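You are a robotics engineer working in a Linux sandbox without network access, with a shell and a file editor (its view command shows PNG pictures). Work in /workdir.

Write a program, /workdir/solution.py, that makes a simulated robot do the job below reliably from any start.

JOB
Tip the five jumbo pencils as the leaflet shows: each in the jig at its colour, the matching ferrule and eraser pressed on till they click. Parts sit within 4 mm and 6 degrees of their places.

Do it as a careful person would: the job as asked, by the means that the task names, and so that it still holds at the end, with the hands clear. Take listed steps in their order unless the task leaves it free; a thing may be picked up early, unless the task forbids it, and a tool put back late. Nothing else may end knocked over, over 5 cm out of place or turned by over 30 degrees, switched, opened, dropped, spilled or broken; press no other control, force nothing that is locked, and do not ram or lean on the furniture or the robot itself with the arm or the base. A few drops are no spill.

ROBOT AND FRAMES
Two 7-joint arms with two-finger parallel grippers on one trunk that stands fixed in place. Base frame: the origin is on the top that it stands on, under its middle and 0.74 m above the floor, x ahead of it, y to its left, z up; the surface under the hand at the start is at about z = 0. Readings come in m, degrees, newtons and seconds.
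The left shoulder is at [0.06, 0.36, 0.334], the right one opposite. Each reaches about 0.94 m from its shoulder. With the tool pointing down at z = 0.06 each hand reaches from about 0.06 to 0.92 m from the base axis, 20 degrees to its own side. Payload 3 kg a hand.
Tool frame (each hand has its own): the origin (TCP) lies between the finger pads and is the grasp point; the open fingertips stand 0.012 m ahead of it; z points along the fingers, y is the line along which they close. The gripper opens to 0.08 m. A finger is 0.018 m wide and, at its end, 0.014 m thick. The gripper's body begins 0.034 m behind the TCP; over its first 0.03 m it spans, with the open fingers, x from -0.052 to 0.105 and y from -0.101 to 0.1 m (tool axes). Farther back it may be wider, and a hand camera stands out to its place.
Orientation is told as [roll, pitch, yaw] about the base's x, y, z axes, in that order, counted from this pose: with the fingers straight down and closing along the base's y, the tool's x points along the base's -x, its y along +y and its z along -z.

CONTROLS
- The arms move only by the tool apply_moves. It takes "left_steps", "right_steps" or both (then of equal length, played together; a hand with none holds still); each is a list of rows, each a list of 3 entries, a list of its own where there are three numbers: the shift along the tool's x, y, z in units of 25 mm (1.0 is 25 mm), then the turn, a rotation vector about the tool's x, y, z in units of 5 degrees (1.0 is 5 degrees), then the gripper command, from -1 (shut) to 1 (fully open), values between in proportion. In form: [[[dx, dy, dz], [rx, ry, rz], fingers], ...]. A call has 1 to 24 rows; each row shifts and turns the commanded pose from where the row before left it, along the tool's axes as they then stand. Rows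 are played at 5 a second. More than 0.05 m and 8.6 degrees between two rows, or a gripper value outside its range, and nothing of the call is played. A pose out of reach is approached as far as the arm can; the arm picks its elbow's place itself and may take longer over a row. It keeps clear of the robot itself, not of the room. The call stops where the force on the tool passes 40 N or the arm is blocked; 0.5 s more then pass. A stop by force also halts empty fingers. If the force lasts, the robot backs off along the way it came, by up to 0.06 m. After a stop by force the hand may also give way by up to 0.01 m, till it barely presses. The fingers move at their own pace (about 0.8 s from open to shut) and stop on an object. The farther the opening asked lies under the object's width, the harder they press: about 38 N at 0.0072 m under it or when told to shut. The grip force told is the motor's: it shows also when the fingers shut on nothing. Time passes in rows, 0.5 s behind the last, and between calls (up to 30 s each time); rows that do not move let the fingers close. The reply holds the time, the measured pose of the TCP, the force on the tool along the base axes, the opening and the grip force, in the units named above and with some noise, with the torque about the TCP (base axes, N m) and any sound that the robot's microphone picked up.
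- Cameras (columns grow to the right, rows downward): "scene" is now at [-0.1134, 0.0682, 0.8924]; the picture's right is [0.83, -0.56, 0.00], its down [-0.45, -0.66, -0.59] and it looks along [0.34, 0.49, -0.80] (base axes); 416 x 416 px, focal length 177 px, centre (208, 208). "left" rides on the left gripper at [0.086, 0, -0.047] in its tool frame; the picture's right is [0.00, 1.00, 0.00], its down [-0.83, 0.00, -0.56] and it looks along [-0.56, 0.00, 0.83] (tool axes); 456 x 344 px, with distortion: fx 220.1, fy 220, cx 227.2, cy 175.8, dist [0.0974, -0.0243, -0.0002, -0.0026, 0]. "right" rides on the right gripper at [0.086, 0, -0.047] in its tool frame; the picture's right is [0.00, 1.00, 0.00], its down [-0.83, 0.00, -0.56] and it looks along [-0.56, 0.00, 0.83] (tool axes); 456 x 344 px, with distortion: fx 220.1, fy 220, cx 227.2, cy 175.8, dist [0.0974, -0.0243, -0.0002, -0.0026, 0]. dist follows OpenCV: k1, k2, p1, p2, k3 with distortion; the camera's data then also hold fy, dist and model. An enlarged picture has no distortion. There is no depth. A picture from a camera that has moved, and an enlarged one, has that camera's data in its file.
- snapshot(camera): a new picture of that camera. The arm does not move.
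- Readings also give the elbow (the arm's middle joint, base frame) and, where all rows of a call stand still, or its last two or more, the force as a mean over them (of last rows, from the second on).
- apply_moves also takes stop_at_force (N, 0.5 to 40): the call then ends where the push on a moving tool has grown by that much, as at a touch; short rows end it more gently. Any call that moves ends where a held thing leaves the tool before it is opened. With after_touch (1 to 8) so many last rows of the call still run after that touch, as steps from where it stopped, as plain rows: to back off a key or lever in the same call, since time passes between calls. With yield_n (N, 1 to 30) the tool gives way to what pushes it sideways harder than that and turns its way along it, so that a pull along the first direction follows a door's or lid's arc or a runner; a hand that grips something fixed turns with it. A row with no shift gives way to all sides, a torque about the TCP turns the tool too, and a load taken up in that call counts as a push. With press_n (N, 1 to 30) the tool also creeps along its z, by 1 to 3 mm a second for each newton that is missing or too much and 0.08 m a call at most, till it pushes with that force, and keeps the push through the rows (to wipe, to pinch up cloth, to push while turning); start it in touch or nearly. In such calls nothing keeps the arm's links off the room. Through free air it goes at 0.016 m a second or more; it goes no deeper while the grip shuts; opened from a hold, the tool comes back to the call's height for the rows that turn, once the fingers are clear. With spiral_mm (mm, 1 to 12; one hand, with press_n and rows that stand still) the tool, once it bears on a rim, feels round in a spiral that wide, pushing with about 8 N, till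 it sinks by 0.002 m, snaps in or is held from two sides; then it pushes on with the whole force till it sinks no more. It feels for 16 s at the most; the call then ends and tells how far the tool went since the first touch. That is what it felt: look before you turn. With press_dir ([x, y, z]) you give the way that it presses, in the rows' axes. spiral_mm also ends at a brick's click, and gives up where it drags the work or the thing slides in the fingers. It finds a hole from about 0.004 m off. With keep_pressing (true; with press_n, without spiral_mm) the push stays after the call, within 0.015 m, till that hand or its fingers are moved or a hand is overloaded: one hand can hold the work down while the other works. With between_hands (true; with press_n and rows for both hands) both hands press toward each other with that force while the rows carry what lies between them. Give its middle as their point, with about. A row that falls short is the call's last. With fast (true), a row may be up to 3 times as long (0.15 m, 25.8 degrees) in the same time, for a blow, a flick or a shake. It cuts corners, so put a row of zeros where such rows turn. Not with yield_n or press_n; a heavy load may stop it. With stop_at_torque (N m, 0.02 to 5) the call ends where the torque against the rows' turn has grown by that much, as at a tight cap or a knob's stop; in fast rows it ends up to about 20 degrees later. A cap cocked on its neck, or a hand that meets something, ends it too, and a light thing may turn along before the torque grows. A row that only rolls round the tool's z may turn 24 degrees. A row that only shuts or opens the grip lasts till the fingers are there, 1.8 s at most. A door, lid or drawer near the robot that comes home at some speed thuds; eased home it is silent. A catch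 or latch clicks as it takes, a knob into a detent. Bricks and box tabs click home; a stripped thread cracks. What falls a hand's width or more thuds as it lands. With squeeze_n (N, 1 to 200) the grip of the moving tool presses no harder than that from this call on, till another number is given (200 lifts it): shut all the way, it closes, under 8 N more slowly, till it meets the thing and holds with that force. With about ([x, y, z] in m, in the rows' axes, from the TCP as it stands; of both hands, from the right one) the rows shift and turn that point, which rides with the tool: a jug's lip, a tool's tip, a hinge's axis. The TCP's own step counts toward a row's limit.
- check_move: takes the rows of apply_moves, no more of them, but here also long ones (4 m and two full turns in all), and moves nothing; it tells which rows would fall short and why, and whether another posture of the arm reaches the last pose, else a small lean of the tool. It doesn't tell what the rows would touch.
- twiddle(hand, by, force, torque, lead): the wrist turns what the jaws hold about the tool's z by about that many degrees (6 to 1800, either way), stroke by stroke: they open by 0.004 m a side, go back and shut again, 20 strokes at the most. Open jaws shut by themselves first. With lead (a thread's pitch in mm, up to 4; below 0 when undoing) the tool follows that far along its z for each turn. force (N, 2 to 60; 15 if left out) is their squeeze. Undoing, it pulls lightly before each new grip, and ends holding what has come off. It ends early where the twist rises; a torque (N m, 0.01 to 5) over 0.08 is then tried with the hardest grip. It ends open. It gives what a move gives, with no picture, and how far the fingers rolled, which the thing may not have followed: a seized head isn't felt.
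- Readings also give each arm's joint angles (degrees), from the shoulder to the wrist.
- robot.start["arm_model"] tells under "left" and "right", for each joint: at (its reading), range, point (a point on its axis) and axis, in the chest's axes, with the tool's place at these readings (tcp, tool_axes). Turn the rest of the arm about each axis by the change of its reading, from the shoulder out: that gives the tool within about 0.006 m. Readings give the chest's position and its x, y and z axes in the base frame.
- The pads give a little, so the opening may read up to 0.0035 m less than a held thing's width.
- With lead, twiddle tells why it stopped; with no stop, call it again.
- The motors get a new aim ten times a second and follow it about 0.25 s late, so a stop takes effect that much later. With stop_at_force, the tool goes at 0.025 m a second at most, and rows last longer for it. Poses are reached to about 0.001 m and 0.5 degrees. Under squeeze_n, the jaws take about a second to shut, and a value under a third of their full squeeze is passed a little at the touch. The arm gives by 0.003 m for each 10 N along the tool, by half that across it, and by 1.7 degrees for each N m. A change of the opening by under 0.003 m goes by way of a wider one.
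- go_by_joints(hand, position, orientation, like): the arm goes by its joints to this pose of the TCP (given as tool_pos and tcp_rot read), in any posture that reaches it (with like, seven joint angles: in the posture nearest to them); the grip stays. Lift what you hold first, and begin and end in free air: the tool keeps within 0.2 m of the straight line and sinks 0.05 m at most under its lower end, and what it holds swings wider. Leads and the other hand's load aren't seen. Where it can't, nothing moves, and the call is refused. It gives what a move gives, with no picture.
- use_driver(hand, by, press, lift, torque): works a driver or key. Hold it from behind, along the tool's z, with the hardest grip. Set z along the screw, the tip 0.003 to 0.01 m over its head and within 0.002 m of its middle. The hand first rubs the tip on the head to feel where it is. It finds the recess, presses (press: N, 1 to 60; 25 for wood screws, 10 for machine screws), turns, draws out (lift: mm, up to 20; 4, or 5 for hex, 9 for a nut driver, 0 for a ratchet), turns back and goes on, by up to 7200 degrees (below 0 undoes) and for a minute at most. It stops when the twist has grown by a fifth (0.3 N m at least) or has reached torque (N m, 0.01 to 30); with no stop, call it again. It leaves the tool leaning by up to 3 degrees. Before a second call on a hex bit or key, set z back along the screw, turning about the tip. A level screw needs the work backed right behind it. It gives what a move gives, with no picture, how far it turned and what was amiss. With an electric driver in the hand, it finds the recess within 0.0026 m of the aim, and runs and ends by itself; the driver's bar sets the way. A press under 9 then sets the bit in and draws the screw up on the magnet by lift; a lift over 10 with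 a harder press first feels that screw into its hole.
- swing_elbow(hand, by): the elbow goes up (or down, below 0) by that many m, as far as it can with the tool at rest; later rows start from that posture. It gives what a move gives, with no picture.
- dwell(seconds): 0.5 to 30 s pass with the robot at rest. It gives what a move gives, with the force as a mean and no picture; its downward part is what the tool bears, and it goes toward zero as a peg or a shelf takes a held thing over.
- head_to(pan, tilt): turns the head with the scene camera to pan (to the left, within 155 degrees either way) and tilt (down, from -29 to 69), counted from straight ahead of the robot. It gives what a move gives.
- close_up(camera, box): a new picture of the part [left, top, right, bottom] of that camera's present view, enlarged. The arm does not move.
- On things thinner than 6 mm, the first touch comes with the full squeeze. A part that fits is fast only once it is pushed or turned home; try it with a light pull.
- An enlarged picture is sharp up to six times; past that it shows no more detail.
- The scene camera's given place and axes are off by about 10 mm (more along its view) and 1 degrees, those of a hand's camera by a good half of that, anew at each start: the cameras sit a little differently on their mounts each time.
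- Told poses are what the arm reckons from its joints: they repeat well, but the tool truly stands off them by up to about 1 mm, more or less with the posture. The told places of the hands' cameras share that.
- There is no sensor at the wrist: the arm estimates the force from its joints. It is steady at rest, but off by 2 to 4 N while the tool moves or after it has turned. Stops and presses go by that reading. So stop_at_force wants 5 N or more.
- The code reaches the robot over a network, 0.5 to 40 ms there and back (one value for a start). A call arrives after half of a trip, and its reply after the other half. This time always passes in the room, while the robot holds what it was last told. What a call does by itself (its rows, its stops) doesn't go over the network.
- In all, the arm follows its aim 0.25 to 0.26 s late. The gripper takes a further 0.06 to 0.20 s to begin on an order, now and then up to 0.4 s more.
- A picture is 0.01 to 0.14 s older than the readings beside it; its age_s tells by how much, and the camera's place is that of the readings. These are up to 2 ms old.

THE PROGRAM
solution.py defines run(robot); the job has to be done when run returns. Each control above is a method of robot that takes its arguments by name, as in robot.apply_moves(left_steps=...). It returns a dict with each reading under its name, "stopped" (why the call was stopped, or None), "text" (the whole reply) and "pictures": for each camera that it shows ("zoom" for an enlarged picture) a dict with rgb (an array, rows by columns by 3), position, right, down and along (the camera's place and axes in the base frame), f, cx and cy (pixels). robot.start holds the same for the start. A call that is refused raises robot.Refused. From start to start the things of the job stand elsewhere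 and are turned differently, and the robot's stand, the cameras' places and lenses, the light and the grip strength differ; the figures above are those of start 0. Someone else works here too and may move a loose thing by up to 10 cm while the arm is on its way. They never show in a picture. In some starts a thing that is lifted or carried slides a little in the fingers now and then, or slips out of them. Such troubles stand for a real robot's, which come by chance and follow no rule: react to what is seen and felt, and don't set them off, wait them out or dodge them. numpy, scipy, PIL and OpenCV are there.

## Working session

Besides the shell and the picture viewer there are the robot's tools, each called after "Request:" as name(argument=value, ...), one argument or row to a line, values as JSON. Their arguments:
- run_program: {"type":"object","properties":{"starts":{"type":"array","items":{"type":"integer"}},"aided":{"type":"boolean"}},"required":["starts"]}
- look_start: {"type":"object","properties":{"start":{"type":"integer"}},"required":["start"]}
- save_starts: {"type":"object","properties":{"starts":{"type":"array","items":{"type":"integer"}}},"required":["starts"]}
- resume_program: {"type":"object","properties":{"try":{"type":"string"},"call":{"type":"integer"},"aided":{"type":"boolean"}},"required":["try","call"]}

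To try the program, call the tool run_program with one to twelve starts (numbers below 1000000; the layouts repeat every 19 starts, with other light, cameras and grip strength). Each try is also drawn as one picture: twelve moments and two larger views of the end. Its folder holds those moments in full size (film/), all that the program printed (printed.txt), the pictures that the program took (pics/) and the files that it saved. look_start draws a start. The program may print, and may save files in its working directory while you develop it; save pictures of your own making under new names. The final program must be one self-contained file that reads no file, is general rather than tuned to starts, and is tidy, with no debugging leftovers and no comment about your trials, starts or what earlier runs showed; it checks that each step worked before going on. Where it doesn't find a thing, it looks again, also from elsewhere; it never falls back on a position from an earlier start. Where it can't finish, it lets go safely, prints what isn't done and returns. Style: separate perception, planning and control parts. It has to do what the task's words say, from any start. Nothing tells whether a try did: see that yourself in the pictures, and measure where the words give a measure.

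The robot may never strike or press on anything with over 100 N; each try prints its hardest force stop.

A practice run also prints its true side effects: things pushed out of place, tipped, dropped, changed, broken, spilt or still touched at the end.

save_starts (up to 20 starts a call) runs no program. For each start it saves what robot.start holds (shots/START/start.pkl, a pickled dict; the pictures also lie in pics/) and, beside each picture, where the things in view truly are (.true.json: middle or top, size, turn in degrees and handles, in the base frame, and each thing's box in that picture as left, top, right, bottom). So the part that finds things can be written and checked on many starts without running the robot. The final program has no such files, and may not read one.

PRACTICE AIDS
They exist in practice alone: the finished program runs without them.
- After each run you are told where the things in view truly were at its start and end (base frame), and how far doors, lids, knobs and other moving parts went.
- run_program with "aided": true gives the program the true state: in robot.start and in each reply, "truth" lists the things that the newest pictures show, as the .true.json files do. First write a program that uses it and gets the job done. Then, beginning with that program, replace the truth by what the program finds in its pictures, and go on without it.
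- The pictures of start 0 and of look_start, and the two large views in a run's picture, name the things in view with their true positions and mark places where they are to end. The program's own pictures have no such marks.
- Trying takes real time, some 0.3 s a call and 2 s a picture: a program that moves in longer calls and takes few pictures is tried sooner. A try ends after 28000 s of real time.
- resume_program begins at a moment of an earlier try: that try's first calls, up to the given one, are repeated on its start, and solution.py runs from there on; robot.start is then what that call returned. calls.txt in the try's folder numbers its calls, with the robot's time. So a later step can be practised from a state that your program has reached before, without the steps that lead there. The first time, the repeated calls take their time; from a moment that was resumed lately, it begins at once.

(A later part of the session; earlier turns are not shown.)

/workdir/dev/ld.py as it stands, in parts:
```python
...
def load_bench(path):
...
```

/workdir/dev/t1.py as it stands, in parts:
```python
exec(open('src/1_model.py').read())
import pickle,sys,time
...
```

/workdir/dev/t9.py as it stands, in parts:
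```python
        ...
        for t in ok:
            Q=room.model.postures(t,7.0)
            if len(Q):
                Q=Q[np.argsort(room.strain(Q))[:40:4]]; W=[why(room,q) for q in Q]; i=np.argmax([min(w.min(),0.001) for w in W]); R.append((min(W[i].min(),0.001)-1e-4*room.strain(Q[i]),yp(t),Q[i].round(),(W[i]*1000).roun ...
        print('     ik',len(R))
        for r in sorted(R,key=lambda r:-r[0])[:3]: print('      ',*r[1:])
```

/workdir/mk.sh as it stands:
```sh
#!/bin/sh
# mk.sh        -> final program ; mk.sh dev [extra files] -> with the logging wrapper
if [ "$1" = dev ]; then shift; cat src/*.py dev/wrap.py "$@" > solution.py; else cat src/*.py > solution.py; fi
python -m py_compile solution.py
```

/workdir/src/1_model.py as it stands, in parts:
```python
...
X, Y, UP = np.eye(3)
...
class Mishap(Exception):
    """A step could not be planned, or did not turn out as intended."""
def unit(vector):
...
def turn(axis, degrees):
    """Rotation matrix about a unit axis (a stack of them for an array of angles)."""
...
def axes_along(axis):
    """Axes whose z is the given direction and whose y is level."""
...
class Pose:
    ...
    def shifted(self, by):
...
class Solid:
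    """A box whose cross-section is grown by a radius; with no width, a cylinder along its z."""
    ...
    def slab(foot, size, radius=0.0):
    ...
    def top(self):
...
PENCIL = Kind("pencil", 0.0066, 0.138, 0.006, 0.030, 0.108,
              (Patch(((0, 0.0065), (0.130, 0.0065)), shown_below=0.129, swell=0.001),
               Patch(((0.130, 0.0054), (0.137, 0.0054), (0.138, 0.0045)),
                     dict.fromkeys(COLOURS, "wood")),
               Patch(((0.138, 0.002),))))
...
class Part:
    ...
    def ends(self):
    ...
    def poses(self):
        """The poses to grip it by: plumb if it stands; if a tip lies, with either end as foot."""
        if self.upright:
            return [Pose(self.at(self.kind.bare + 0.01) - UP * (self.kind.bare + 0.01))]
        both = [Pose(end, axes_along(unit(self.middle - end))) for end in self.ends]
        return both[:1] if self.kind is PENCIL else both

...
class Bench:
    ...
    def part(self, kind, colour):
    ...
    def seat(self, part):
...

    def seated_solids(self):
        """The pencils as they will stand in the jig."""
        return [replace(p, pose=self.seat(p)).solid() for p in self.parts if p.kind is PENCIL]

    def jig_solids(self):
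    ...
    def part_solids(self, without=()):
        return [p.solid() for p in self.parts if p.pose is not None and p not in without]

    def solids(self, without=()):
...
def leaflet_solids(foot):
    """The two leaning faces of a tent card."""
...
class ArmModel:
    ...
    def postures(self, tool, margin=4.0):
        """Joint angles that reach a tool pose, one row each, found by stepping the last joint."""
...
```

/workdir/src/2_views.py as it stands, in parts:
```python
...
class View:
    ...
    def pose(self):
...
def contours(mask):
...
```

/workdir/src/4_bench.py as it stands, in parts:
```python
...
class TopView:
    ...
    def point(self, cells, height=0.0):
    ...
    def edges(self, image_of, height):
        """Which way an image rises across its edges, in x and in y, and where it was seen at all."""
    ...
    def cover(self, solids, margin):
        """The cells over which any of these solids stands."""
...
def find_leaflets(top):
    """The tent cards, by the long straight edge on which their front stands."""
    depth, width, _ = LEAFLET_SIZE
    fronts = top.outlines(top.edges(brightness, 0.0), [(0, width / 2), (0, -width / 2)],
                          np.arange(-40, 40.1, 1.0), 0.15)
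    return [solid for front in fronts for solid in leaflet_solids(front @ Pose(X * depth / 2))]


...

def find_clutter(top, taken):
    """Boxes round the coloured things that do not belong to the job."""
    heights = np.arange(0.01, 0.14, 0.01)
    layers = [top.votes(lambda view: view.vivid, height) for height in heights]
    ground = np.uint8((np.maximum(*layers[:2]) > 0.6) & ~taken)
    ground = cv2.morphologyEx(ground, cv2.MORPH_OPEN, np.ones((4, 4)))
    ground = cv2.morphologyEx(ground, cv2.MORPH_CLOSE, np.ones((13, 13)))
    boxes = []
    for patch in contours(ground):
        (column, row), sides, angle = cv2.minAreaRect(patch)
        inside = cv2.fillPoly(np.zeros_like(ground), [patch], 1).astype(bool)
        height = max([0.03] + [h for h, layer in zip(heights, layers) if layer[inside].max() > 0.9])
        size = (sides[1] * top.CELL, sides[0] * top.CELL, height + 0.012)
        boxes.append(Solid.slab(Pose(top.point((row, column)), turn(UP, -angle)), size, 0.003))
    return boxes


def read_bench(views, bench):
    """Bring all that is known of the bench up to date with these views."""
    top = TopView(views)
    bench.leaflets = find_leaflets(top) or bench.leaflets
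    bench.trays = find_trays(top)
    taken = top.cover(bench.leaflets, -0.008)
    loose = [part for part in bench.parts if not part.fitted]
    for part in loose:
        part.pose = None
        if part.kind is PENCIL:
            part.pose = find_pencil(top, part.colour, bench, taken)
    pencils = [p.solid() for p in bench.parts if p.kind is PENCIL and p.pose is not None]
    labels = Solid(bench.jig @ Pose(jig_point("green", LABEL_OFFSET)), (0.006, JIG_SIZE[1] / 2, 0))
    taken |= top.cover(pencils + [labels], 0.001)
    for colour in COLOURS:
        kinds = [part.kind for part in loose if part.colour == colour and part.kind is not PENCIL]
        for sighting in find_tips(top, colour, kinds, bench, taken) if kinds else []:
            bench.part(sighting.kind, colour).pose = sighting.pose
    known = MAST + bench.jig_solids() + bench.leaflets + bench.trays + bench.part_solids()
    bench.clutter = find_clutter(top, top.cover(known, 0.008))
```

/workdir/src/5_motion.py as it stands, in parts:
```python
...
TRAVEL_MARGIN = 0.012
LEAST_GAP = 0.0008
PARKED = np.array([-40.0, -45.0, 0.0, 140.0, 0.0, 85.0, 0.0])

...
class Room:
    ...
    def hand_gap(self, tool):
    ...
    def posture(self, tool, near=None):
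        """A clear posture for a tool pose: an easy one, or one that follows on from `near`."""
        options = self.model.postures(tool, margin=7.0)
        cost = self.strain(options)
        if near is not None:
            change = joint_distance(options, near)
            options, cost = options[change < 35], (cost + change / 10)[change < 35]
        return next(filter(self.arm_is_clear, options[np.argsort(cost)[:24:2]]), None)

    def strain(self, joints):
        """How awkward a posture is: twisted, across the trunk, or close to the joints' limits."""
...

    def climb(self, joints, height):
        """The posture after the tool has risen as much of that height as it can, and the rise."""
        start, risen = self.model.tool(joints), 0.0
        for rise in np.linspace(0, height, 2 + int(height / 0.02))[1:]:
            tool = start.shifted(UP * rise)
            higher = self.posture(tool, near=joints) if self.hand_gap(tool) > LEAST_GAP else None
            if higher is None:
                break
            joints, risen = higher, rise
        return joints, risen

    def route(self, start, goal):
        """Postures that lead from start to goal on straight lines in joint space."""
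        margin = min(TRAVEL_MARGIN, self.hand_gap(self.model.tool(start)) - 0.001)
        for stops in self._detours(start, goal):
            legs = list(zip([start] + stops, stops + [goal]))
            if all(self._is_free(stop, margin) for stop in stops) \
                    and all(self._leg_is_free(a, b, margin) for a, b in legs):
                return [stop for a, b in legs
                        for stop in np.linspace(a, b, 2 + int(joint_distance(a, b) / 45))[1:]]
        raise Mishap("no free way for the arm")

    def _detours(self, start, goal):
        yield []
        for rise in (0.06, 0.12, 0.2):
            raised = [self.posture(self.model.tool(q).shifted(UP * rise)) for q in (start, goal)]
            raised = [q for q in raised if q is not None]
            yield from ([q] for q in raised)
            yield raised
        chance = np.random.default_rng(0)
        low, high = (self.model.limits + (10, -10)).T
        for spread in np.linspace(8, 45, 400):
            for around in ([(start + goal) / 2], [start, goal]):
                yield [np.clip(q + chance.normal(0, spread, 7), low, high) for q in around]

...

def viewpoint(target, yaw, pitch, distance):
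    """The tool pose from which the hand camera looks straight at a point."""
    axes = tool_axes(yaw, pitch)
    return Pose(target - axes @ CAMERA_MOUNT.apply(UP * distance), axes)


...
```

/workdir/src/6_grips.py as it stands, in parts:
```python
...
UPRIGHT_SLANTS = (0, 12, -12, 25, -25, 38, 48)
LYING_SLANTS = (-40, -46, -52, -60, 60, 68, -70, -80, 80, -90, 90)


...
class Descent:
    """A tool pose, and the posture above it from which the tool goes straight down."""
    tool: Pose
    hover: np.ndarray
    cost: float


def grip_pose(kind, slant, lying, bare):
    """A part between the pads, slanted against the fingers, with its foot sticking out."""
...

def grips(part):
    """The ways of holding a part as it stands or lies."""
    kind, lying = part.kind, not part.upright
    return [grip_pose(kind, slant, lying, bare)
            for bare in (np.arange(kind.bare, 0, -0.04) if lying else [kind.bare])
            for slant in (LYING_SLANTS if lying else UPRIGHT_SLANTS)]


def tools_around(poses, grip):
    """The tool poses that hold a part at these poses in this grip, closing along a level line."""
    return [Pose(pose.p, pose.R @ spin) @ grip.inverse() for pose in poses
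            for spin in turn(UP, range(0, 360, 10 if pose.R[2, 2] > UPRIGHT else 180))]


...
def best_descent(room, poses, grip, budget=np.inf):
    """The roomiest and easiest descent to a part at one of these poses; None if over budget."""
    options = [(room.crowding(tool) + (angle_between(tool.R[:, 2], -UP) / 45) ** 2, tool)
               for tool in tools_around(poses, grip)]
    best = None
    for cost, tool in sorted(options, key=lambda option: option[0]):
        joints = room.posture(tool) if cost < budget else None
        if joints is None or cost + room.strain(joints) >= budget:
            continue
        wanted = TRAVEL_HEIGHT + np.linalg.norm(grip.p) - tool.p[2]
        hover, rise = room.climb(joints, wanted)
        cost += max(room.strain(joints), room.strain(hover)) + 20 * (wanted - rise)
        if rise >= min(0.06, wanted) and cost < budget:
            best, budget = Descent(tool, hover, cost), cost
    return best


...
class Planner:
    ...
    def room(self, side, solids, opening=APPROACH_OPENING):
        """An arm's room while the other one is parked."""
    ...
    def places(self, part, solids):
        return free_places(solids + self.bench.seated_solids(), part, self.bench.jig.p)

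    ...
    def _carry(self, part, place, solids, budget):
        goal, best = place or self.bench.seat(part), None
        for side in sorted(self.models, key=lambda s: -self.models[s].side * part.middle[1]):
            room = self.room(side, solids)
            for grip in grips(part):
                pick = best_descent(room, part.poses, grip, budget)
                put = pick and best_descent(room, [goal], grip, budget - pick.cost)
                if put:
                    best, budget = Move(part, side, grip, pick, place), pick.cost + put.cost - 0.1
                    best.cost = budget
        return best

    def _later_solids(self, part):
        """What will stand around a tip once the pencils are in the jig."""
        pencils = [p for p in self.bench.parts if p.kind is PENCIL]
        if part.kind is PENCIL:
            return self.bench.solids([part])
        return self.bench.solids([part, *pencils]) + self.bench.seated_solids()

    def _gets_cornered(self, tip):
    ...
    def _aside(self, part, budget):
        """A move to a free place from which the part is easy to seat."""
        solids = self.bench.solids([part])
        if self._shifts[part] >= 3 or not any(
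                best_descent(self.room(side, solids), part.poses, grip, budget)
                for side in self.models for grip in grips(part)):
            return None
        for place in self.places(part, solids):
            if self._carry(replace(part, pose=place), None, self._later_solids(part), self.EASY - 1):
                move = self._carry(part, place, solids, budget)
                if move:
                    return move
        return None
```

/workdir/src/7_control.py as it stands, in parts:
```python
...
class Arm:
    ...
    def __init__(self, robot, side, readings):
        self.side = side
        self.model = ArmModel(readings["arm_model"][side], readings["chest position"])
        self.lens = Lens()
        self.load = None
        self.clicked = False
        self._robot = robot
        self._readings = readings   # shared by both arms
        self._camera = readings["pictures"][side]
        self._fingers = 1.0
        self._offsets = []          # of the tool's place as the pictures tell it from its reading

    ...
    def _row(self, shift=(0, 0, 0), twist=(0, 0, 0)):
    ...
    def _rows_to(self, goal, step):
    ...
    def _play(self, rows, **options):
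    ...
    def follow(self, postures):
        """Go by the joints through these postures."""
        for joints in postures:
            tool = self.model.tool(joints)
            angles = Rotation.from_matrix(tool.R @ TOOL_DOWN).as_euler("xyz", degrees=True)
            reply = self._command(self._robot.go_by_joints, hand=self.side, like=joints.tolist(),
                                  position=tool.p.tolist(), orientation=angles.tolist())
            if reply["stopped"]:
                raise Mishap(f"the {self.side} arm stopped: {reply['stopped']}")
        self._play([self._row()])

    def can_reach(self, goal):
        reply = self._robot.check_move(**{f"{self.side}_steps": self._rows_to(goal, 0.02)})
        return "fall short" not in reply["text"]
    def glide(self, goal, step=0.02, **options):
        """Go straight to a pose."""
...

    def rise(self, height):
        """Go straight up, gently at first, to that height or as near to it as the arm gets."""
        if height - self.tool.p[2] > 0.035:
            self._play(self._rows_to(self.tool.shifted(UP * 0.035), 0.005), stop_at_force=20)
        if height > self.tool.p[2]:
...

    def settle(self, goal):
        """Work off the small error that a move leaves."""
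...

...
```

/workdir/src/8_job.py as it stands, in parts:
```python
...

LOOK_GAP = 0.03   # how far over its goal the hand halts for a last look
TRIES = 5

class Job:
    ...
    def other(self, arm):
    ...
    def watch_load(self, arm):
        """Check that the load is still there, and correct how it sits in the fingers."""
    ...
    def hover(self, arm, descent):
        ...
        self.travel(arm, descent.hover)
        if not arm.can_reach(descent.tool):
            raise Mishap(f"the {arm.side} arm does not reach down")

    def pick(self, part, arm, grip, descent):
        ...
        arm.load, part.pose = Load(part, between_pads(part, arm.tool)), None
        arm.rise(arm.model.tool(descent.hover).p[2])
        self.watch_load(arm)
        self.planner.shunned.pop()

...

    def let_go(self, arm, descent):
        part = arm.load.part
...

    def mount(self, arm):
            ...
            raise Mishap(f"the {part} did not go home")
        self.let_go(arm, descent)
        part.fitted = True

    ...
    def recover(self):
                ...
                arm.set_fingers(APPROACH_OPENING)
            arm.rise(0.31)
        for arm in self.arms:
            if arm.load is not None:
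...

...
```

View /workdir/pics/m.png

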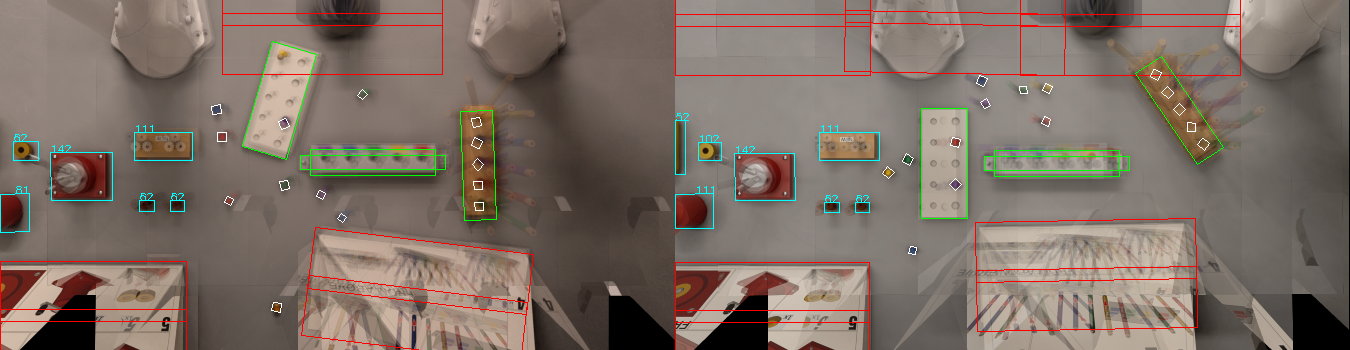

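```bash
cd /workdir && python - <<'E'
p='src/4_bench.py'; s=open(p).read()
s=s.replace('''    return [solid for front in fronts for solid in leaflet_solids(front @ Pose(X * depth / 2))]''','''    return [solid for front in fronts if front.p[0] > 0.2
            for solid in leaflet_solids(front @ Pose(X * depth / 2))]''')
a=s.index('def find_clutter'); b=s.index('def read_bench')
s=s[:a]+'''def find_clutter(top, taken):
    """Boxes round the coloured things that do not belong to the job.

    A thing reaches as high as the views agree on edges above it.
    """
    votes = np.maximum(*(top.votes(lambda view: view.vivid, height) for height in (0.01, 0.02)))
    ground = cv2.morphologyEx(np.uint8((votes > 0.6) & ~taken), cv2.MORPH_OPEN, np.ones((4, 4)))
    ground = cv2.morphologyEx(ground, cv2.MORPH_CLOSE, np.ones((13, 13)))
    heights = np.arange(0.01, 0.15, 0.006)
    layers = np.array([np.hypot(*top.edges(brightness, height)[:2]) for height in heights])
    boxes = []
    for patch in contours(ground):
        (column, row), sides, angle = cv2.minAreaRect(patch)
        foot = Pose(top.point((row, column)), turn(UP, -angle))
        size = np.array([sides[1], sides[0], 0]) * top.CELL
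        agreement = np.sort(layers[:, top.cover([Solid.slab(foot, size)], 0.004)])[:, -12]
        height = heights[agreement > 0.87 * agreement.max()].max(initial=0.035) + 0.004
        boxes.append(Solid.slab(foot, size + UP * height, 0.003))
    return boxes


'''+s[b:]
open(p,'w').write(s)

p='src/5_motion.py'; s=open(p).read()
a=s.index('    def climb('); b=s.index('    def route(')
s=s[:a]+'''    def climb(self, joints, height, drift):
        """The posture after the tool has risen as much of that height as it can, and the rise."""
        start, risen = self.model.tool(joints), 0.0
        for rise in np.linspace(PLUMB_RISE, height, 2 + int(height / 0.025)):
            tool = raised(start, rise, drift)
            higher = self.posture(tool, near=joints) if self.hand_gap(tool) > 0.003 else None
            if higher is None:
                break
            joints, risen = higher, rise
        return joints, risen

'''+s[b:]
s=s.replace('''        options = self.model.postures(tool, margin=7.0)
''','''        options = self.model.postures(tool, margin=6.0 if near is None else 3.0)
''')
s=s.replace('''            raised = [self.posture(self.model.tool(q).shifted(UP * rise)) for q in (start, goal)]
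            raised = [q for q in raised if q is not None]
            yield from ([q] for q in raised)
            yield raised
''','''            higher = [self.posture(self.model.tool(q).shifted(UP * rise)) for q in (start, goal)]
            higher = [q for q in higher if q is not None]
            yield from ([q] for q in higher)
            yield higher
''')
s=s.replace('''def viewpoint(''','''def raised(tool, rise, drift):
    """A tool pose on the way up: plumb at first, then drifting sideways as it rises."""
    return tool.shifted(UP * rise + drift * max(0, rise - PLUMB_RISE))


def viewpoint(''')
s=s.replace('''LEAST_GAP = 0.0008
''','''PLUMB_RISE = 0.03       # the hand stops this far over its goal for a look, then goes straight down
LEAST_GAP = 0.0008
''')
s=s.replace("self.hand_gap(tool) > 0.003 else","self.hand_gap(tool) > LEAST_GAP else")
open(p,'w').write(s)

p='src/6_grips.py'; s=open(p).read()
s=s.replace('''        hover, rise = room.climb(joints, wanted)
        cost += max(room.strain(joints), room.strain(hover)) + 20 * (wanted - rise)
        if rise >= min(0.06, wanted) and cost < budget:
            best, budget = Descent(tool, hover, cost), cost
''','''        outward = unit((tool.p - room.model.shoulder) * (1, 1, 0))
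        for lean in (0, 0.4, 0.8):
            if cost + lean + room.strain(joints) < budget:
                hover, rise = room.climb(joints, wanted, lean * outward)
                whole = cost + lean + max(map(room.strain, (joints, hover))) + 20 * (wanted - rise)
                if rise >= min(0.06, wanted) and whole < budget:
                    best, budget = Descent(tool, hover, whole), whole - 0.05
''')
a=s.index('def grips(part)'); b=s.index('def tools_around')
s=s[:a]+'''def grips(part, for_seating):
    """The ways of holding a part as it stands or lies."""
    kind = part.kind
    if part.upright:
        return [grip_pose(kind, slant, False, kind.bare) for slant in UPRIGHT_SLANTS]
    if for_seating:
        return [grip_pose(kind, slant, True, kind.bare) for slant in RIGHTING_SLANTS]
    centred = kind.length / 2 - 0.012
    return [grip_pose(kind, slant, True, centred + share * kind.length)
            for share in (0, 0.25, -0.25) for slant in LYING_SLANTS]


'''+s[b:]
s=s.replace('''LYING_SLANTS = (-40, -46, -52, -60, 60, 68, -70, -80, 80, -90, 90)
''','''RIGHTING_SLANTS = (-42, -48, -55, -63, 63, -72, 72)
LYING_SLANTS = (90, -90, -78)
''')
s=s.replace("for grip in grips(part):","for grip in grips(part, place is None):").replace("for grip in grips(part))","for grip in grips(part, False))")
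s=s.replace("the posture above it from which the tool goes straight down","the posture above it from which the tool goes down")
open(p,'w').write(s)

p='src/1_model.py'; s=open(p).read()
s=s.replace('''        both = [Pose(end, axes_along(unit(self.middle - end))) for end in self.ends]
''','''        ends = np.maximum(self.ends, (-np.inf, -np.inf, self.kind.radius))
        both = [Pose(foot, axes_along(unit(top - foot))) for foot, top in (ends, ends[::-1])]
''')
open(p,'w').write(s)
E
rm dev/bench*.pkl; (python dev/t8.py 23 24 27 32 34 > /tmp/b.txt 2>&1 &  python dev/t8.py 19 20 21 22 > /tmp/a.txt 2>&1; wait; cat /tmp/a.txt /tmp/b.txt | grep -v '/0 yp')
```

```text
19 71s re:R -90/25 4.3->ASIDE[0.4  0.37], ge:L 70/38 5.4->ASIDE[0.4  0.59], rp:L 20/12 1.6, yp:L 150/25 3.0, gp:L -30/25 2.7, bp:L 160/38 3.1, pp:L 30/38 2.5, rf:L -90/-12 6.2, yf:L -150/-25 4.5, gf:R -30/38 6.0, bf:R -10/25 4.7, pf:R 88/35 5.8, re:L 20/0 5.5, ye:L -10/12 6.4, ge:L -140/-25 3.2, be:R -80/-12 3.2, pe:R 180/-12 2.3
20 61s ye:L -93/0 2.4->ASIDE[ 0.39 -0.  ], rp:R -170/-12 0.6, yp:R 160/-12 0.7, gp:R 40/0 0.3, bp:R -150/0 0.7, pp:R 0/12 0.7, rf:L -40/25 5.6, yf:L -80/12 1.8, gf:L -80/0 1.5, bf:L -100/12 2.0, pf:L -110/0 4.7, re:R 140/-12 2.1, ge:L -100/-12 2.2, be:L 180/-12 1.7, pe:L 90/25 3.0, ye:R 0/27 8.7
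21 49s pe:R 180/0 1.1->ASIDE[0.16 0.06], rp:R 150/-12 0.9, yp:R 170/-25 3.6, gp:R 10/0 0.4, bp:R 160/-12 1.2, pp:R 20/12 0.9, rf:L 100/12 2.8, yf:R 180/-12 2.3, gf:L -130/0 5.4, bf:L -100/-25 5.6, pf:R 10/-12 4.7, ye:R -30/0 2.5, ge:L 30/25 3.2, be:R 180/-25 4.2, pe:L -130/12 9.1, re:R 20/-12 11.3
22 55s be:R 0/-12 2.2->ASIDE[0.2  0.11], rp:R -170/0 0.7, yp:R 150/-25 2.6, gp:R 130/-12 0.2, bp:R 170/0 1.0, pp:R 30/0 0.5, rf:L -120/-12 3.2, yf:R 90/-12 2.5, gf:L -30/12 1.6, bf:L 80/12 3.1, pf:L -100/0 5.1, re:R 70/12 1.8, ye:L -10/25 3.2, ge:R -150/0 2.1, be:R 140/12 2.5, pe:L 150/-12 2.9
23 61s rp:R 10/12 0.7, yp:R 40/0 1.0, gp:R 0/12 0.7, bp:R -120/12 1.5, pp:L -50/38 2.0, rf:L -160/0 5.2, yf:L 90/25 3.1, gf:L -100/-12 2.7, bf:L -140/-25 4.1, pf:L -110/0 4.3, re:L -10/-12 3.4, ye:L -90/12 1.8, ge:L 120/0 1.8, be:R 90/12 2.4, pe:L -120/-12 4.1
24 51s gf:L 98/0 2.8->ASIDE[0.2  0.04], pf:L 160/0 5.4->ASIDE[0.4  0.01], rp:R -130/12 1.0, yp:R -10/0 0.9, gp:R 150/0 0.6, bp:R 20/12 1.1, pp:R 20/12 1.1, rf:L 0/0 2.7, yf:L 20/0 1.5, gf:R 120/35 5.6, bf:L 110/-25 3.2, pf:L 130/-12 6.8, re:L 40/0 5.0, ye:L -130/0 1.8, ge:L -130/12 2.6, be:L -150/48 5.4, pe:L -130/-25 4.3
27 59s rp:R 20/12 0.6, yp:R -130/12 0.8, gp:L -20/12 0.5, bp:L -10/12 1.9, pp:L -50/12 0.9, rf:L 0/0 1.8, yf:L 0/-12 2.3, gf:L -10/0 5.2, bf:L 100/12 2.4, pf:L 140/12 5.3, re:L 0/0 1.8, ye:L 110/-12 1.8, ge:R 70/0 4.7, be:L 120/12 3.6, FAIL there is no way to grip the purple eraser
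32 64s gf:L -67/12 5.3->ASIDE[ 0.11 -0.12], rp:R 30/12 0.7, yp:R 80/-25 1.9, gp:R 0/12 0.4, bp:R 90/-25 3.7, pp:R 160/-12 1.1, rf:L 90/25 4.3, yf:L -70/12 3.3, gf:L 0/35 5.6, bf:L 150/0 2.1, pf:L 0/0 2.3, re:R 50/-12 2.0, ye:L -100/-25 3.9, ge:L 90/-12 6.0, be:L 120/-12 2.3, pe:L -140/0 3.1
34 101s gf:L -85/0 3.0->ASIDE[0.35 0.02], rp:R -170/-12 0.9, yp:R -120/12 0.8, gp:R 70/0 0.5, bp:R -10/12 3.2, pp:R 0/12 1.4, rf:L 160/-25 3.7, yf:L 0/25 3.5, gf:L 0/18 6.3, bf:L 140/0 3.6, pf:L 130/-25 4.3, re:L 170/-25 2.1, ye:R -50/12 2.0, ge:R 150/-12 6.3, be:R 20/12 1.5, pe:L 70/48 10.0
```

```bash
cd /workdir && sed -i 's/postures(t,7.0)/postures(t,3.0)/; s/room.climb(Q\[i\],0.19)/room.climb(Q[i],0.19,0.8*unit((t.p-room.model.shoulder)*(1,1,0)))/; s/\[:3\]: print/[:6]: print/' dev/t9.py && python dev/t9.py 27:pe; python - <<'E'
exec(open('dev/ld.py').read())
b=load_bench('dev/bench27.pkl')
for c in b.clutter+b.trays: print(c.pose.p.round(3),np.round(c.half,3))
E
```

```text
[[-164.0, 164.0], [-99.0, 99.0], [-164.0, 164.0], [6.0, 174.0], [-164.0, 164.0], [-33.0, 179.0], [-209.0, 119.0]]
27:pe [ 0.156 -0.444  0.01 ] [0. 0. 1.] jig [ 0.306 -0.129 -0.   ] near []
[ 0.392 -0.519  0.025] [0.01  0.008 0.025]
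[ 0.393 -0.58   0.025] [0.013 0.009 0.025]
[ 0.408 -0.863  0.076] [0.038 0.04  0.076]
[ 0.332 -0.713  0.076] [0.058 0.044 0.076]
[ 0.282 -0.824  0.073] [0.021 0.014 0.073]
[ 0.272 -0.546  0.052] [0.055 0.024 0.052]
[ 0.272 -0.889  0.07 ] [0.012 0.054 0.07 ]
[0.308 0.137 0.016] [0.108 0.03  0.016]
[ 0.376 -0.373  0.006] [0.108 0.045 0.006]Traceback (most recent call last):
  File "/workdir/dev/t9.py", line 15, in <module>
    room=P.room(side,b.solids([p])); T=[t for g in grips(p) for t in tools_around(p.poses,g)]
                                                   ~~~~~^^^
TypeError: grips() missing 1 required positional argument: 'for_seating'
```

```bash
cd /workdir && sed -i 's/grips(p) for/grips(p,False) for/' dev/t9.py && python - <<'E'
p='src/7_control.py'; s=open(p).read()
a=s.index('    def rise('); b=s.index('    def settle(')
s=s[:a]+'''    def lift(self):
        """Go gently straight up, out of a hole or away from a part."""
        self._play(self._rows_to(self.tool.shifted(UP * PLUMB_RISE), 0.005), stop_at_force=20)

    def head_for(self, goal):
        """Go straight to a pose, or as near to it as the arm gets."""
        reply = self._play(self._rows_to(goal, 0.02))
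        if reply["stopped"]:
            raise Mishap(f"the {self.side} arm stopped: {reply['stopped']}")

'''+s[b:]
open(p,'w').write(s)
p='src/8_job.py'; s=open(p).read()
s=s.replace("LOOK_GAP = 0.03   # how far over its goal the hand halts for a last look\n","").replace("LOOK_GAP","PLUMB_RISE")
s=s.replace("arm.can_reach(descent.tool)","arm.can_reach(descent.tool.shifted(UP * PLUMB_RISE))")
s=s.replace('''        arm.rise(arm.model.tool(descent.hover).p[2])
        self.watch_load(arm)''','''        arm.lift()
        arm.head_for(arm.model.tool(descent.hover))
        self.watch_load(arm)''')
s=s.replace('''        arm.glide(arm.tool.shifted(UP * PLUMB_RISE), step=0.005)
''','''        arm.lift()
''')
s=s.replace("arm.rise(arm.model.tool(descent.hover).p[2])","arm.head_for(arm.model.tool(descent.hover))")
s=s.replace('''            arm.rise(0.31)
''','''            if arm.hover is not None and arm.hover.p[2] - arm.tool.p[2] > PLUMB_RISE:
                arm.lift()
                arm.head_for(arm.hover)
''')
s=s.replace("arm.head_for(arm.model.tool(descent.hover))","arm.head_for(arm.hover)")
s=s.replace("def let_go(self, arm, descent)","def let_go(self, arm)").replace("self.let_go(arm, descent)","self.let_go(arm)")
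open(p,'w').write(s)
p='src/7_control.py'; s=open(p).read()
s=s.replace('''        """Go by the joints through these postures."""
''','''        """Go by the joints through these postures."""
        self.hover = None
''')
s=s.replace('''        self._play([self._row()])

''','''        self._play([self._row()])
        self.hover = self.tool

''',1)
s=s.replace('''        self.clicked = False
''','''        self.clicked = False
        self.hover = None           # the pose in free air from which the hand has gone down
''',1)
open(p,'w').write(s)
p='src/1_model.py'; s=open(p).read()
s=s.replace('''    def seated_solids(self):
        """The pencils as they will stand in the jig."""
        return [replace(p, pose=self.seat(p)).solid() for p in self.parts if p.kind is PENCIL]
''','''    def seated_solids(self, part):
        """The other parts that may be in their seats by the time this one is due."""
        return [replace(other, pose=self.seat(other)).solid() for other in self.parts
                if other.kind.seat < part.kind.seat
                or other.kind is part.kind and other.colour != part.colour]
''')
s=s.replace('''        return [p.solid() for p in self.parts if p.pose is not None and p not in without]
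''','''        names = [str(part) for part in without]
        return [p.solid() for p in self.parts if p.pose is not None and str(p) not in names]
''')
open(p,'w').write(s)
p='src/6_grips.py'; s=open(p).read()
s=s.replace("self.bench.seated_solids()","self.bench.seated_solids(part)")
s=s.replace('''        """What will stand around a tip once the pencils are in the jig."""
        pencils = [p for p in self.bench.parts if p.kind is PENCIL]
        if part.kind is PENCIL:
            return self.bench.solids([part])
        return self.bench.solids([part, *pencils]) + self.bench.seated_solids(part)
''','''        """What may stand around a part by the time it is due."""
        gone = [p for p in self.bench.parts if p.fitted or p.kind.seat < part.kind.seat]
        return self.bench.solids([part, *gone]) + self.bench.seated_solids(part)
''')
open(p,'w').write(s)
E
./mk.sh dev
```

```text
(no output)
```

Request:
run_program(
  starts=[38,39,40,42,46,51],
  aided=true,
)

```text
start 38: the program ran to its end; ended at 772 s after 732 calls; force stops 0; side effects: pt ferrule purple is still touched; picture: runs/016_start38/film.png
truly, at the start (base frame, m): jumbo pencil middle [0.213, 0.697, 0.077], turned -83.0 degrees; jumbo pencil middle [0.088, 0.681, 0.077], turned -58.0 degrees; jumbo pencil middle [0.255, 0.702, 0.077], turned -33.0 degrees; jumbo pencil middle [0.13, 0.686, 0.077], turned -8.0 degrees; jumbo pencil middle [0.171, 0.692, 0.077], turned 17.0 degrees; ferrule middle [0.376, 0.428, 0.009], turned -179.0 degrees; eraser plug middle [0.225, 0.453, 0.011], turned 116.0 degrees; leaflet middle [0.609, -0.12, 0.133], turned -90.0 degrees; jumbo pencil block middle [0.171, 0.692, 0.016], turned -83.0 degrees; cutter board middle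 [0.27, 0.05, 0.012], turned -90.0 degrees; bell housing middle [0.4, -0.27, 0.034], turned -90.0 degrees; tip board middle [0.305, 0.245, 0.006], turned -90.0 degrees
truly, at the end (base frame, m): jumbo pencil middle [0.305, 0.566, 0.075], turned -53.0 degrees; jumbo pencil middle [0.305, 0.518, 0.075], turned -157.0 degrees; jumbo pencil middle [0.305, 0.47, 0.075], turned -19.0 degrees; jumbo pencil middle [0.305, 0.422, 0.075], turned -180.0 degrees; jumbo pencil middle [0.305, 0.374, 0.075], turned -9.0 degrees; ferrule middle [0.305, 0.566, 0.145], turned 21.0 degrees; ferrule middle [0.305, 0.518, 0.145], turned -149.0 degrees; ferrule middle [0.305, 0.47, 0.145], turned 30.0 degrees; eraser plug middle [0.4, 0.59, 0.011], turned 127.0 degrees; ferrule middle [0.305, 0.422, 0.145], turned 68.0 degrees; ferrule middle [0.307, 0.373, 0.2], turned 175.0 degrees; tip board middle [0.305, 0.245, 0.006], turned -90.0 degrees; leaflet middle [0.595, 0.469, 0.133], turned -98.0 degrees; cutter board middle [0.27, 0.05, 0.012], turned -90.0 degrees; jumbo pencil block middle [0.171, 0.692, 0.016], turned -83.0 degrees
Setback: the blue pencil has shifted in the fingers
Setback: the purple ferrule did not go home
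CRASH *k)
                ~~^^^^^^^^^^^^^^^
  File "solution.py", line 1631, in set_down
    descent = self.carry(arm, places)
  File "solution.py", line 1595, in carry
    raise Mishap(f"there is no room to put the {arm.load.part} down")
<run_path>.Mishap: there is no room to put the purple ferrule down

start 39: the program ran to its end; ended at 882 s after 832 calls; force stops 0; side effects: pt eraser yellow is still touched; picture: runs/016_start39/film.png
truly, at the start (base frame, m): jumbo pencil middle [0.379, 0.249, 0.077], turned -81.0 degrees; jumbo pencil middle [0.255, 0.23, 0.077], turned -56.0 degrees; jumbo pencil middle [0.421, 0.256, 0.077], turned -31.0 degrees; jumbo pencil middle [0.296, 0.236, 0.077], turned -6.0 degrees; jumbo pencil middle [0.338, 0.243, 0.077], turned 19.0 degrees; eraser plug middle [0.441, -0.241, 0.011], turned 57.0 degrees; leaflet middle [0.61, 0.077, 0.133], turned -88.0 degrees; tip board middle [0.305, -0.205, 0.006], turned -90.0 degrees; rusty cutter middle [0.39, -0.43, 0.021], turned -90.0 degrees; new cutter middle [0.27, -0.37, 0.033], turned -90.0 degrees; jumbo pencil block middle [0.338, 0.243, 0.016], turned -81.0 degrees; leaflet middle [0.609, -0.57, 0.133], turned -90.0 degrees; cutter board middle [0.27, -0.4, 0.012], turned -90.0 degrees; new cutter middle [0.27, -0.43, 0.033], turned -90.0 degrees
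truly, at the end (base frame, m): jumbo pencil middle [0.305, 0.116, 0.075], turned 109.0 degrees; jumbo pencil middle [0.309, 0.069, 0.105], turned -115.0 degrees; jumbo pencil middle [0.305, 0.021, 0.075], turned 49.0 degrees; jumbo pencil middle [0.305, -0.028, 0.075], turned -137.0 degrees; jumbo pencil middle [0.306, -0.076, 0.075], turned 99.0 degrees; eraser plug middle [0.306, 0.069, 0.204], turned 111.0 degrees; jumbo pencil block middle [0.338, 0.243, 0.016], turned -81.0 degrees; leaflet middle [0.61, 0.077, 0.133], turned -88.0 degrees; tip board middle [0.305, -0.205, 0.006], turned -90.0 degrees; new cutter middle [0.27, -0.43, 0.033], turned -90.0 degrees
Setback: the red pencil is not where it was
Setback: the yellow eraser did not go home
CRASH **k)
                ~~^^^^^^^^^^^^^^^
  File "solution.py", line 1631, in set_down
    descent = self.carry(arm, places)
  File "solution.py", line 1595, in carry
    raise Mishap(f"there is no room to put the {arm.load.part} down")
<run_path>.Mishap: there is no room to put the yellow eraser down

start 40: the program ran to its end; ended at 583 s after 514 calls; force stops 0; side effects: pt ferrule green is still touched; picture: runs/016_start40/film.png
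truly, at the start (base frame, m): jumbo pencil middle [0.309, 0.202, 0.077], turned -120.0 degrees; jumbo pencil middle [0.2, 0.265, 0.077], turned -95.0 degrees; jumbo pencil middle [0.345, 0.181, 0.077], turned -70.0 degrees; jumbo pencil middle [0.236, 0.244, 0.077], turned -45.0 degrees; jumbo pencil middle [0.273, 0.223, 0.077], turned -20.0 degrees; leaflet middle [0.541, 0.097, 0.133], turned -94.0 degrees; jumbo pencil block middle [0.273, 0.223, 0.016], turned -120.0 degrees; tip board middle [0.255, -0.205, 0.006], turned -90.0 degrees
truly, at the end (base frame, m): jumbo pencil middle [0.255, 0.019, 0.075], turned 22.0 degrees; ferrule middle [0.255, 0.022, 0.184], turned -120.0 degrees; eraser plug middle [0.302, 0.08, 0.011], turned 127.0 degrees; jumbo pencil block middle [0.273, 0.223, 0.016], turned -120.0 degrees; tip board middle [0.255, -0.205, 0.006], turned -90.0 degrees; leaflet middle [0.541, 0.097, 0.133], turned -94.0 degrees; rusty cutter middle [0.34, -0.37, 0.021], turned -90.0 degrees
Setback: the green pencil is not where it was
CRASH **k)
                ~~^^^^^^^^^^^^^^^
  File "solution.py", line 1631, in set_down
    descent = self.carry(arm, places)
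  File "solution.py", line 1595, in carry
    raise Mishap(f"there is no room to put the {arm.load.part} down")
<run_path>.Mishap: there is no room to put the green ferrule down

start 42: the program ran to its end; ended at 969 s after 953 calls; force stops 0; side effects: none; picture: runs/016_start42/film.png
truly, at the start (base frame, m): jumbo pencil middle [0.128, 0.118, 0.077], turned -30.0 degrees; eraser plug middle [0.479, -0.368, 0.011], turned -145.0 degrees; leaflet middle [0.526, -0.023, 0.133], turned -89.0 degrees; leaflet middle [0.609, -0.67, 0.133], turned -90.0 degrees; cutter board middle [0.27, -0.5, 0.012], turned -90.0 degrees; tip board middle [0.305, -0.305, 0.006], turned -90.0 degrees; bell housing middle [0.4, -0.82, 0.034], turned -90.0 degrees
truly, at the end (base frame, m): jumbo pencil middle [0.305, -0.176, 0.075], turned 85.0 degrees; eraser plug middle [0.306, -0.128, 0.156], turned -165.0 degrees; ferrule middle [0.305, -0.176, 0.145], turned -52.0 degrees; eraser plug middle [0.305, -0.176, 0.156], turned 167.0 degrees; new cutter middle [0.27, -0.53, 0.033], turned -90.0 degrees; new cutter middle [0.27, -0.47, 0.033], turned -90.0 degrees; rusty cutter middle [0.39, -0.53, 0.021], turned -90.0 degrees
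Setback: the right arm refused: it found no way there; nothing moved
Setback: the right arm refused: it found no way there; nothing moved
left: []

start 46: the program ran to its end; ended at 890 s after 730 calls; force stops 0; side effects: pt eraser purple is still touched; picture: runs/016_start46/film.png
truly, at the start (base frame, m): jumbo pencil middle [0.345, 0.154, 0.077], turned -64.0 degrees; jumbo pencil middle [0.232, 0.098, 0.077], turned -39.0 degrees; jumbo pencil middle [0.27, 0.117, 0.077], turned 11.0 degrees; jumbo pencil middle [0.307, 0.135, 0.077], turned 36.0 degrees; eraser plug middle [0.448, -0.16, 0.011], turned -25.0 degrees; ferrule middle [0.476, -0.209, 0.009], turned 151.0 degrees; ferrule middle [0.378, -0.351, 0.017], turned -95.0 degrees; eraser plug middle [0.519, -0.428, 0.011], turned -164.0 degrees; ferrule middle [0.42, -0.355, 0.017], turned -95.0 degrees; tip board middle [0.376, -0.373, 0.006], turned -95.0 degrees; rusty cutter middle [0.39, -0.52, 0.021], turned -90.0 degrees; leaflet middle [0.605, -0.13, 0.133], turned -89.0 degrees; rusty cutter middle [0.39, -0.58, 0.021], turned -90.0 degrees; cutter board middle [0.27, -0.55, 0.012], turned -90.0 degrees; new cutter middle [0.27, -0.58, 0.033], turned -90.0 degrees; jumbo pencil block middle [0.307, 0.135, 0.016], turned -64.0 degrees
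truly, at the end (base frame, m): jumbo pencil middle [0.304, -0.034, 0.075], turned 167.0 degrees; jumbo pencil middle [0.305, -0.083, 0.075], turned 151.0 degrees; jumbo pencil middle [0.305, -0.13, 0.075], turned -60.0 degrees; jumbo pencil middle [0.305, -0.178, 0.075], turned -58.0 degrees; jumbo pencil middle [0.305, -0.226, 0.075], turned 5.0 degrees; ferrule middle [0.304, -0.034, 0.145], turned 108.0 degrees; eraser plug middle [0.304, -0.034, 0.156], turned -126.0 degrees; ferrule middle [0.305, -0.083, 0.145], turned 32.0 degrees; eraser plug middle [0.305, -0.083, 0.156], turned -69.0 degrees; ferrule middle [0.305, -0.13, 0.145], turned -155.0 degrees; eraser plug middle [0.305, -0.13, 0.156], turned -154.0 degrees; ferrule middle [0.305, -0.178, 0.145], turned -177.0 degrees; eraser plug middle [0.305, -0.178, 0.156], turned -73.0 degrees; ferrule middle [0.305, -0.226, 0.145], turned 34.0 degrees; eraser plug middle [0.235, -0.131, 0.206], turned 151.0 degrees; jumbo pencil block middle [0.307, 0.135, 0.016], turned -64.0 degrees
Setback: the purple eraser did not go home
CRASH 
                ~~^^^^^^^^^^^^^^^
  File "solution.py", line 1633, in set_down
    self.watch_load(arm)
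    ~~~~~~~~~~~~~~~^^^^^
  File "solution.py", line 1561, in watch_load
    raise Mishap(f"the {part} has shifted in the fingers")
<run_path>.Mishap: the purple eraser has shifted in the fingers

start 51: the program ran to its end; ended at 807 s after 845 calls; force stops 0; side effects: none; picture: runs/016_start51/film.png
truly, at the start (base frame, m): jumbo pencil middle [0.255, 0.26, 0.077], turned -60.0 degrees; jumbo pencil middle [0.145, 0.197, 0.077], turned -35.0 degrees; jumbo pencil middle [0.291, 0.281, 0.077], turned -10.0 degrees; jumbo pencil middle [0.182, 0.218, 0.077], turned 15.0 degrees; jumbo pencil middle [0.218, 0.239, 0.077], turned 40.0 degrees; eraser plug middle [0.462, -0.129, 0.011], turned -49.0 degrees; leaflet middle [0.506, 0.144, 0.133], turned -84.0 degrees; tip board middle [0.305, -0.205, 0.006], turned -90.0 degrees; jumbo pencil block middle [0.218, 0.239, 0.016], turned -60.0 degrees
truly, at the end (base frame, m): jumbo pencil middle [0.304, 0.116, 0.075], turned -80.0 degrees; jumbo pencil middle [0.305, 0.02, 0.075], turned -120.0 degrees; jumbo pencil middle [0.305, -0.077, 0.075], turned 20.0 degrees; ferrule middle [0.369, -0.119, 0.009], turned 105.0 degrees; tip board middle [0.305, -0.205, 0.006], turned -90.0 degrees; rusty cutter middle [0.39, -0.37, 0.021], turned -90.0 degrees; leaflet middle [0.506, 0.144, 0.133], turned -84.0 degrees; cutter board middle [0.27, -0.4, 0.012], turned -90.0 degrees; rusty cutter middle [0.39, -0.43, 0.021], turned -90.0 degrees; new cutter middle [0.27, -0.43, 0.033], turned -90.0 degrees; jumbo pencil block middle [0.218, 0.239, 0.016], turned -60.0 degrees
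Setback: the right arm does not reach down
Setback: the right arm refused: it found no way there; nothing moved
Setback: the left arm does not reach down
Setback: the purple ferrule slipped out
CRASH     try: return fn(self, *a, **k)
                ~~^^^^^^^^^^^^^^^
  File "solution.py", line 1588, in pick
    self.watch_load(arm)
    ~~~~~~~~~~~~~~~^^^^^
  File "solution.py", line 1557, in watch_load
    raise Mishap(f"the {part} slipped out")
<run_path>.Mishap: the purple ferrule slipped out
```

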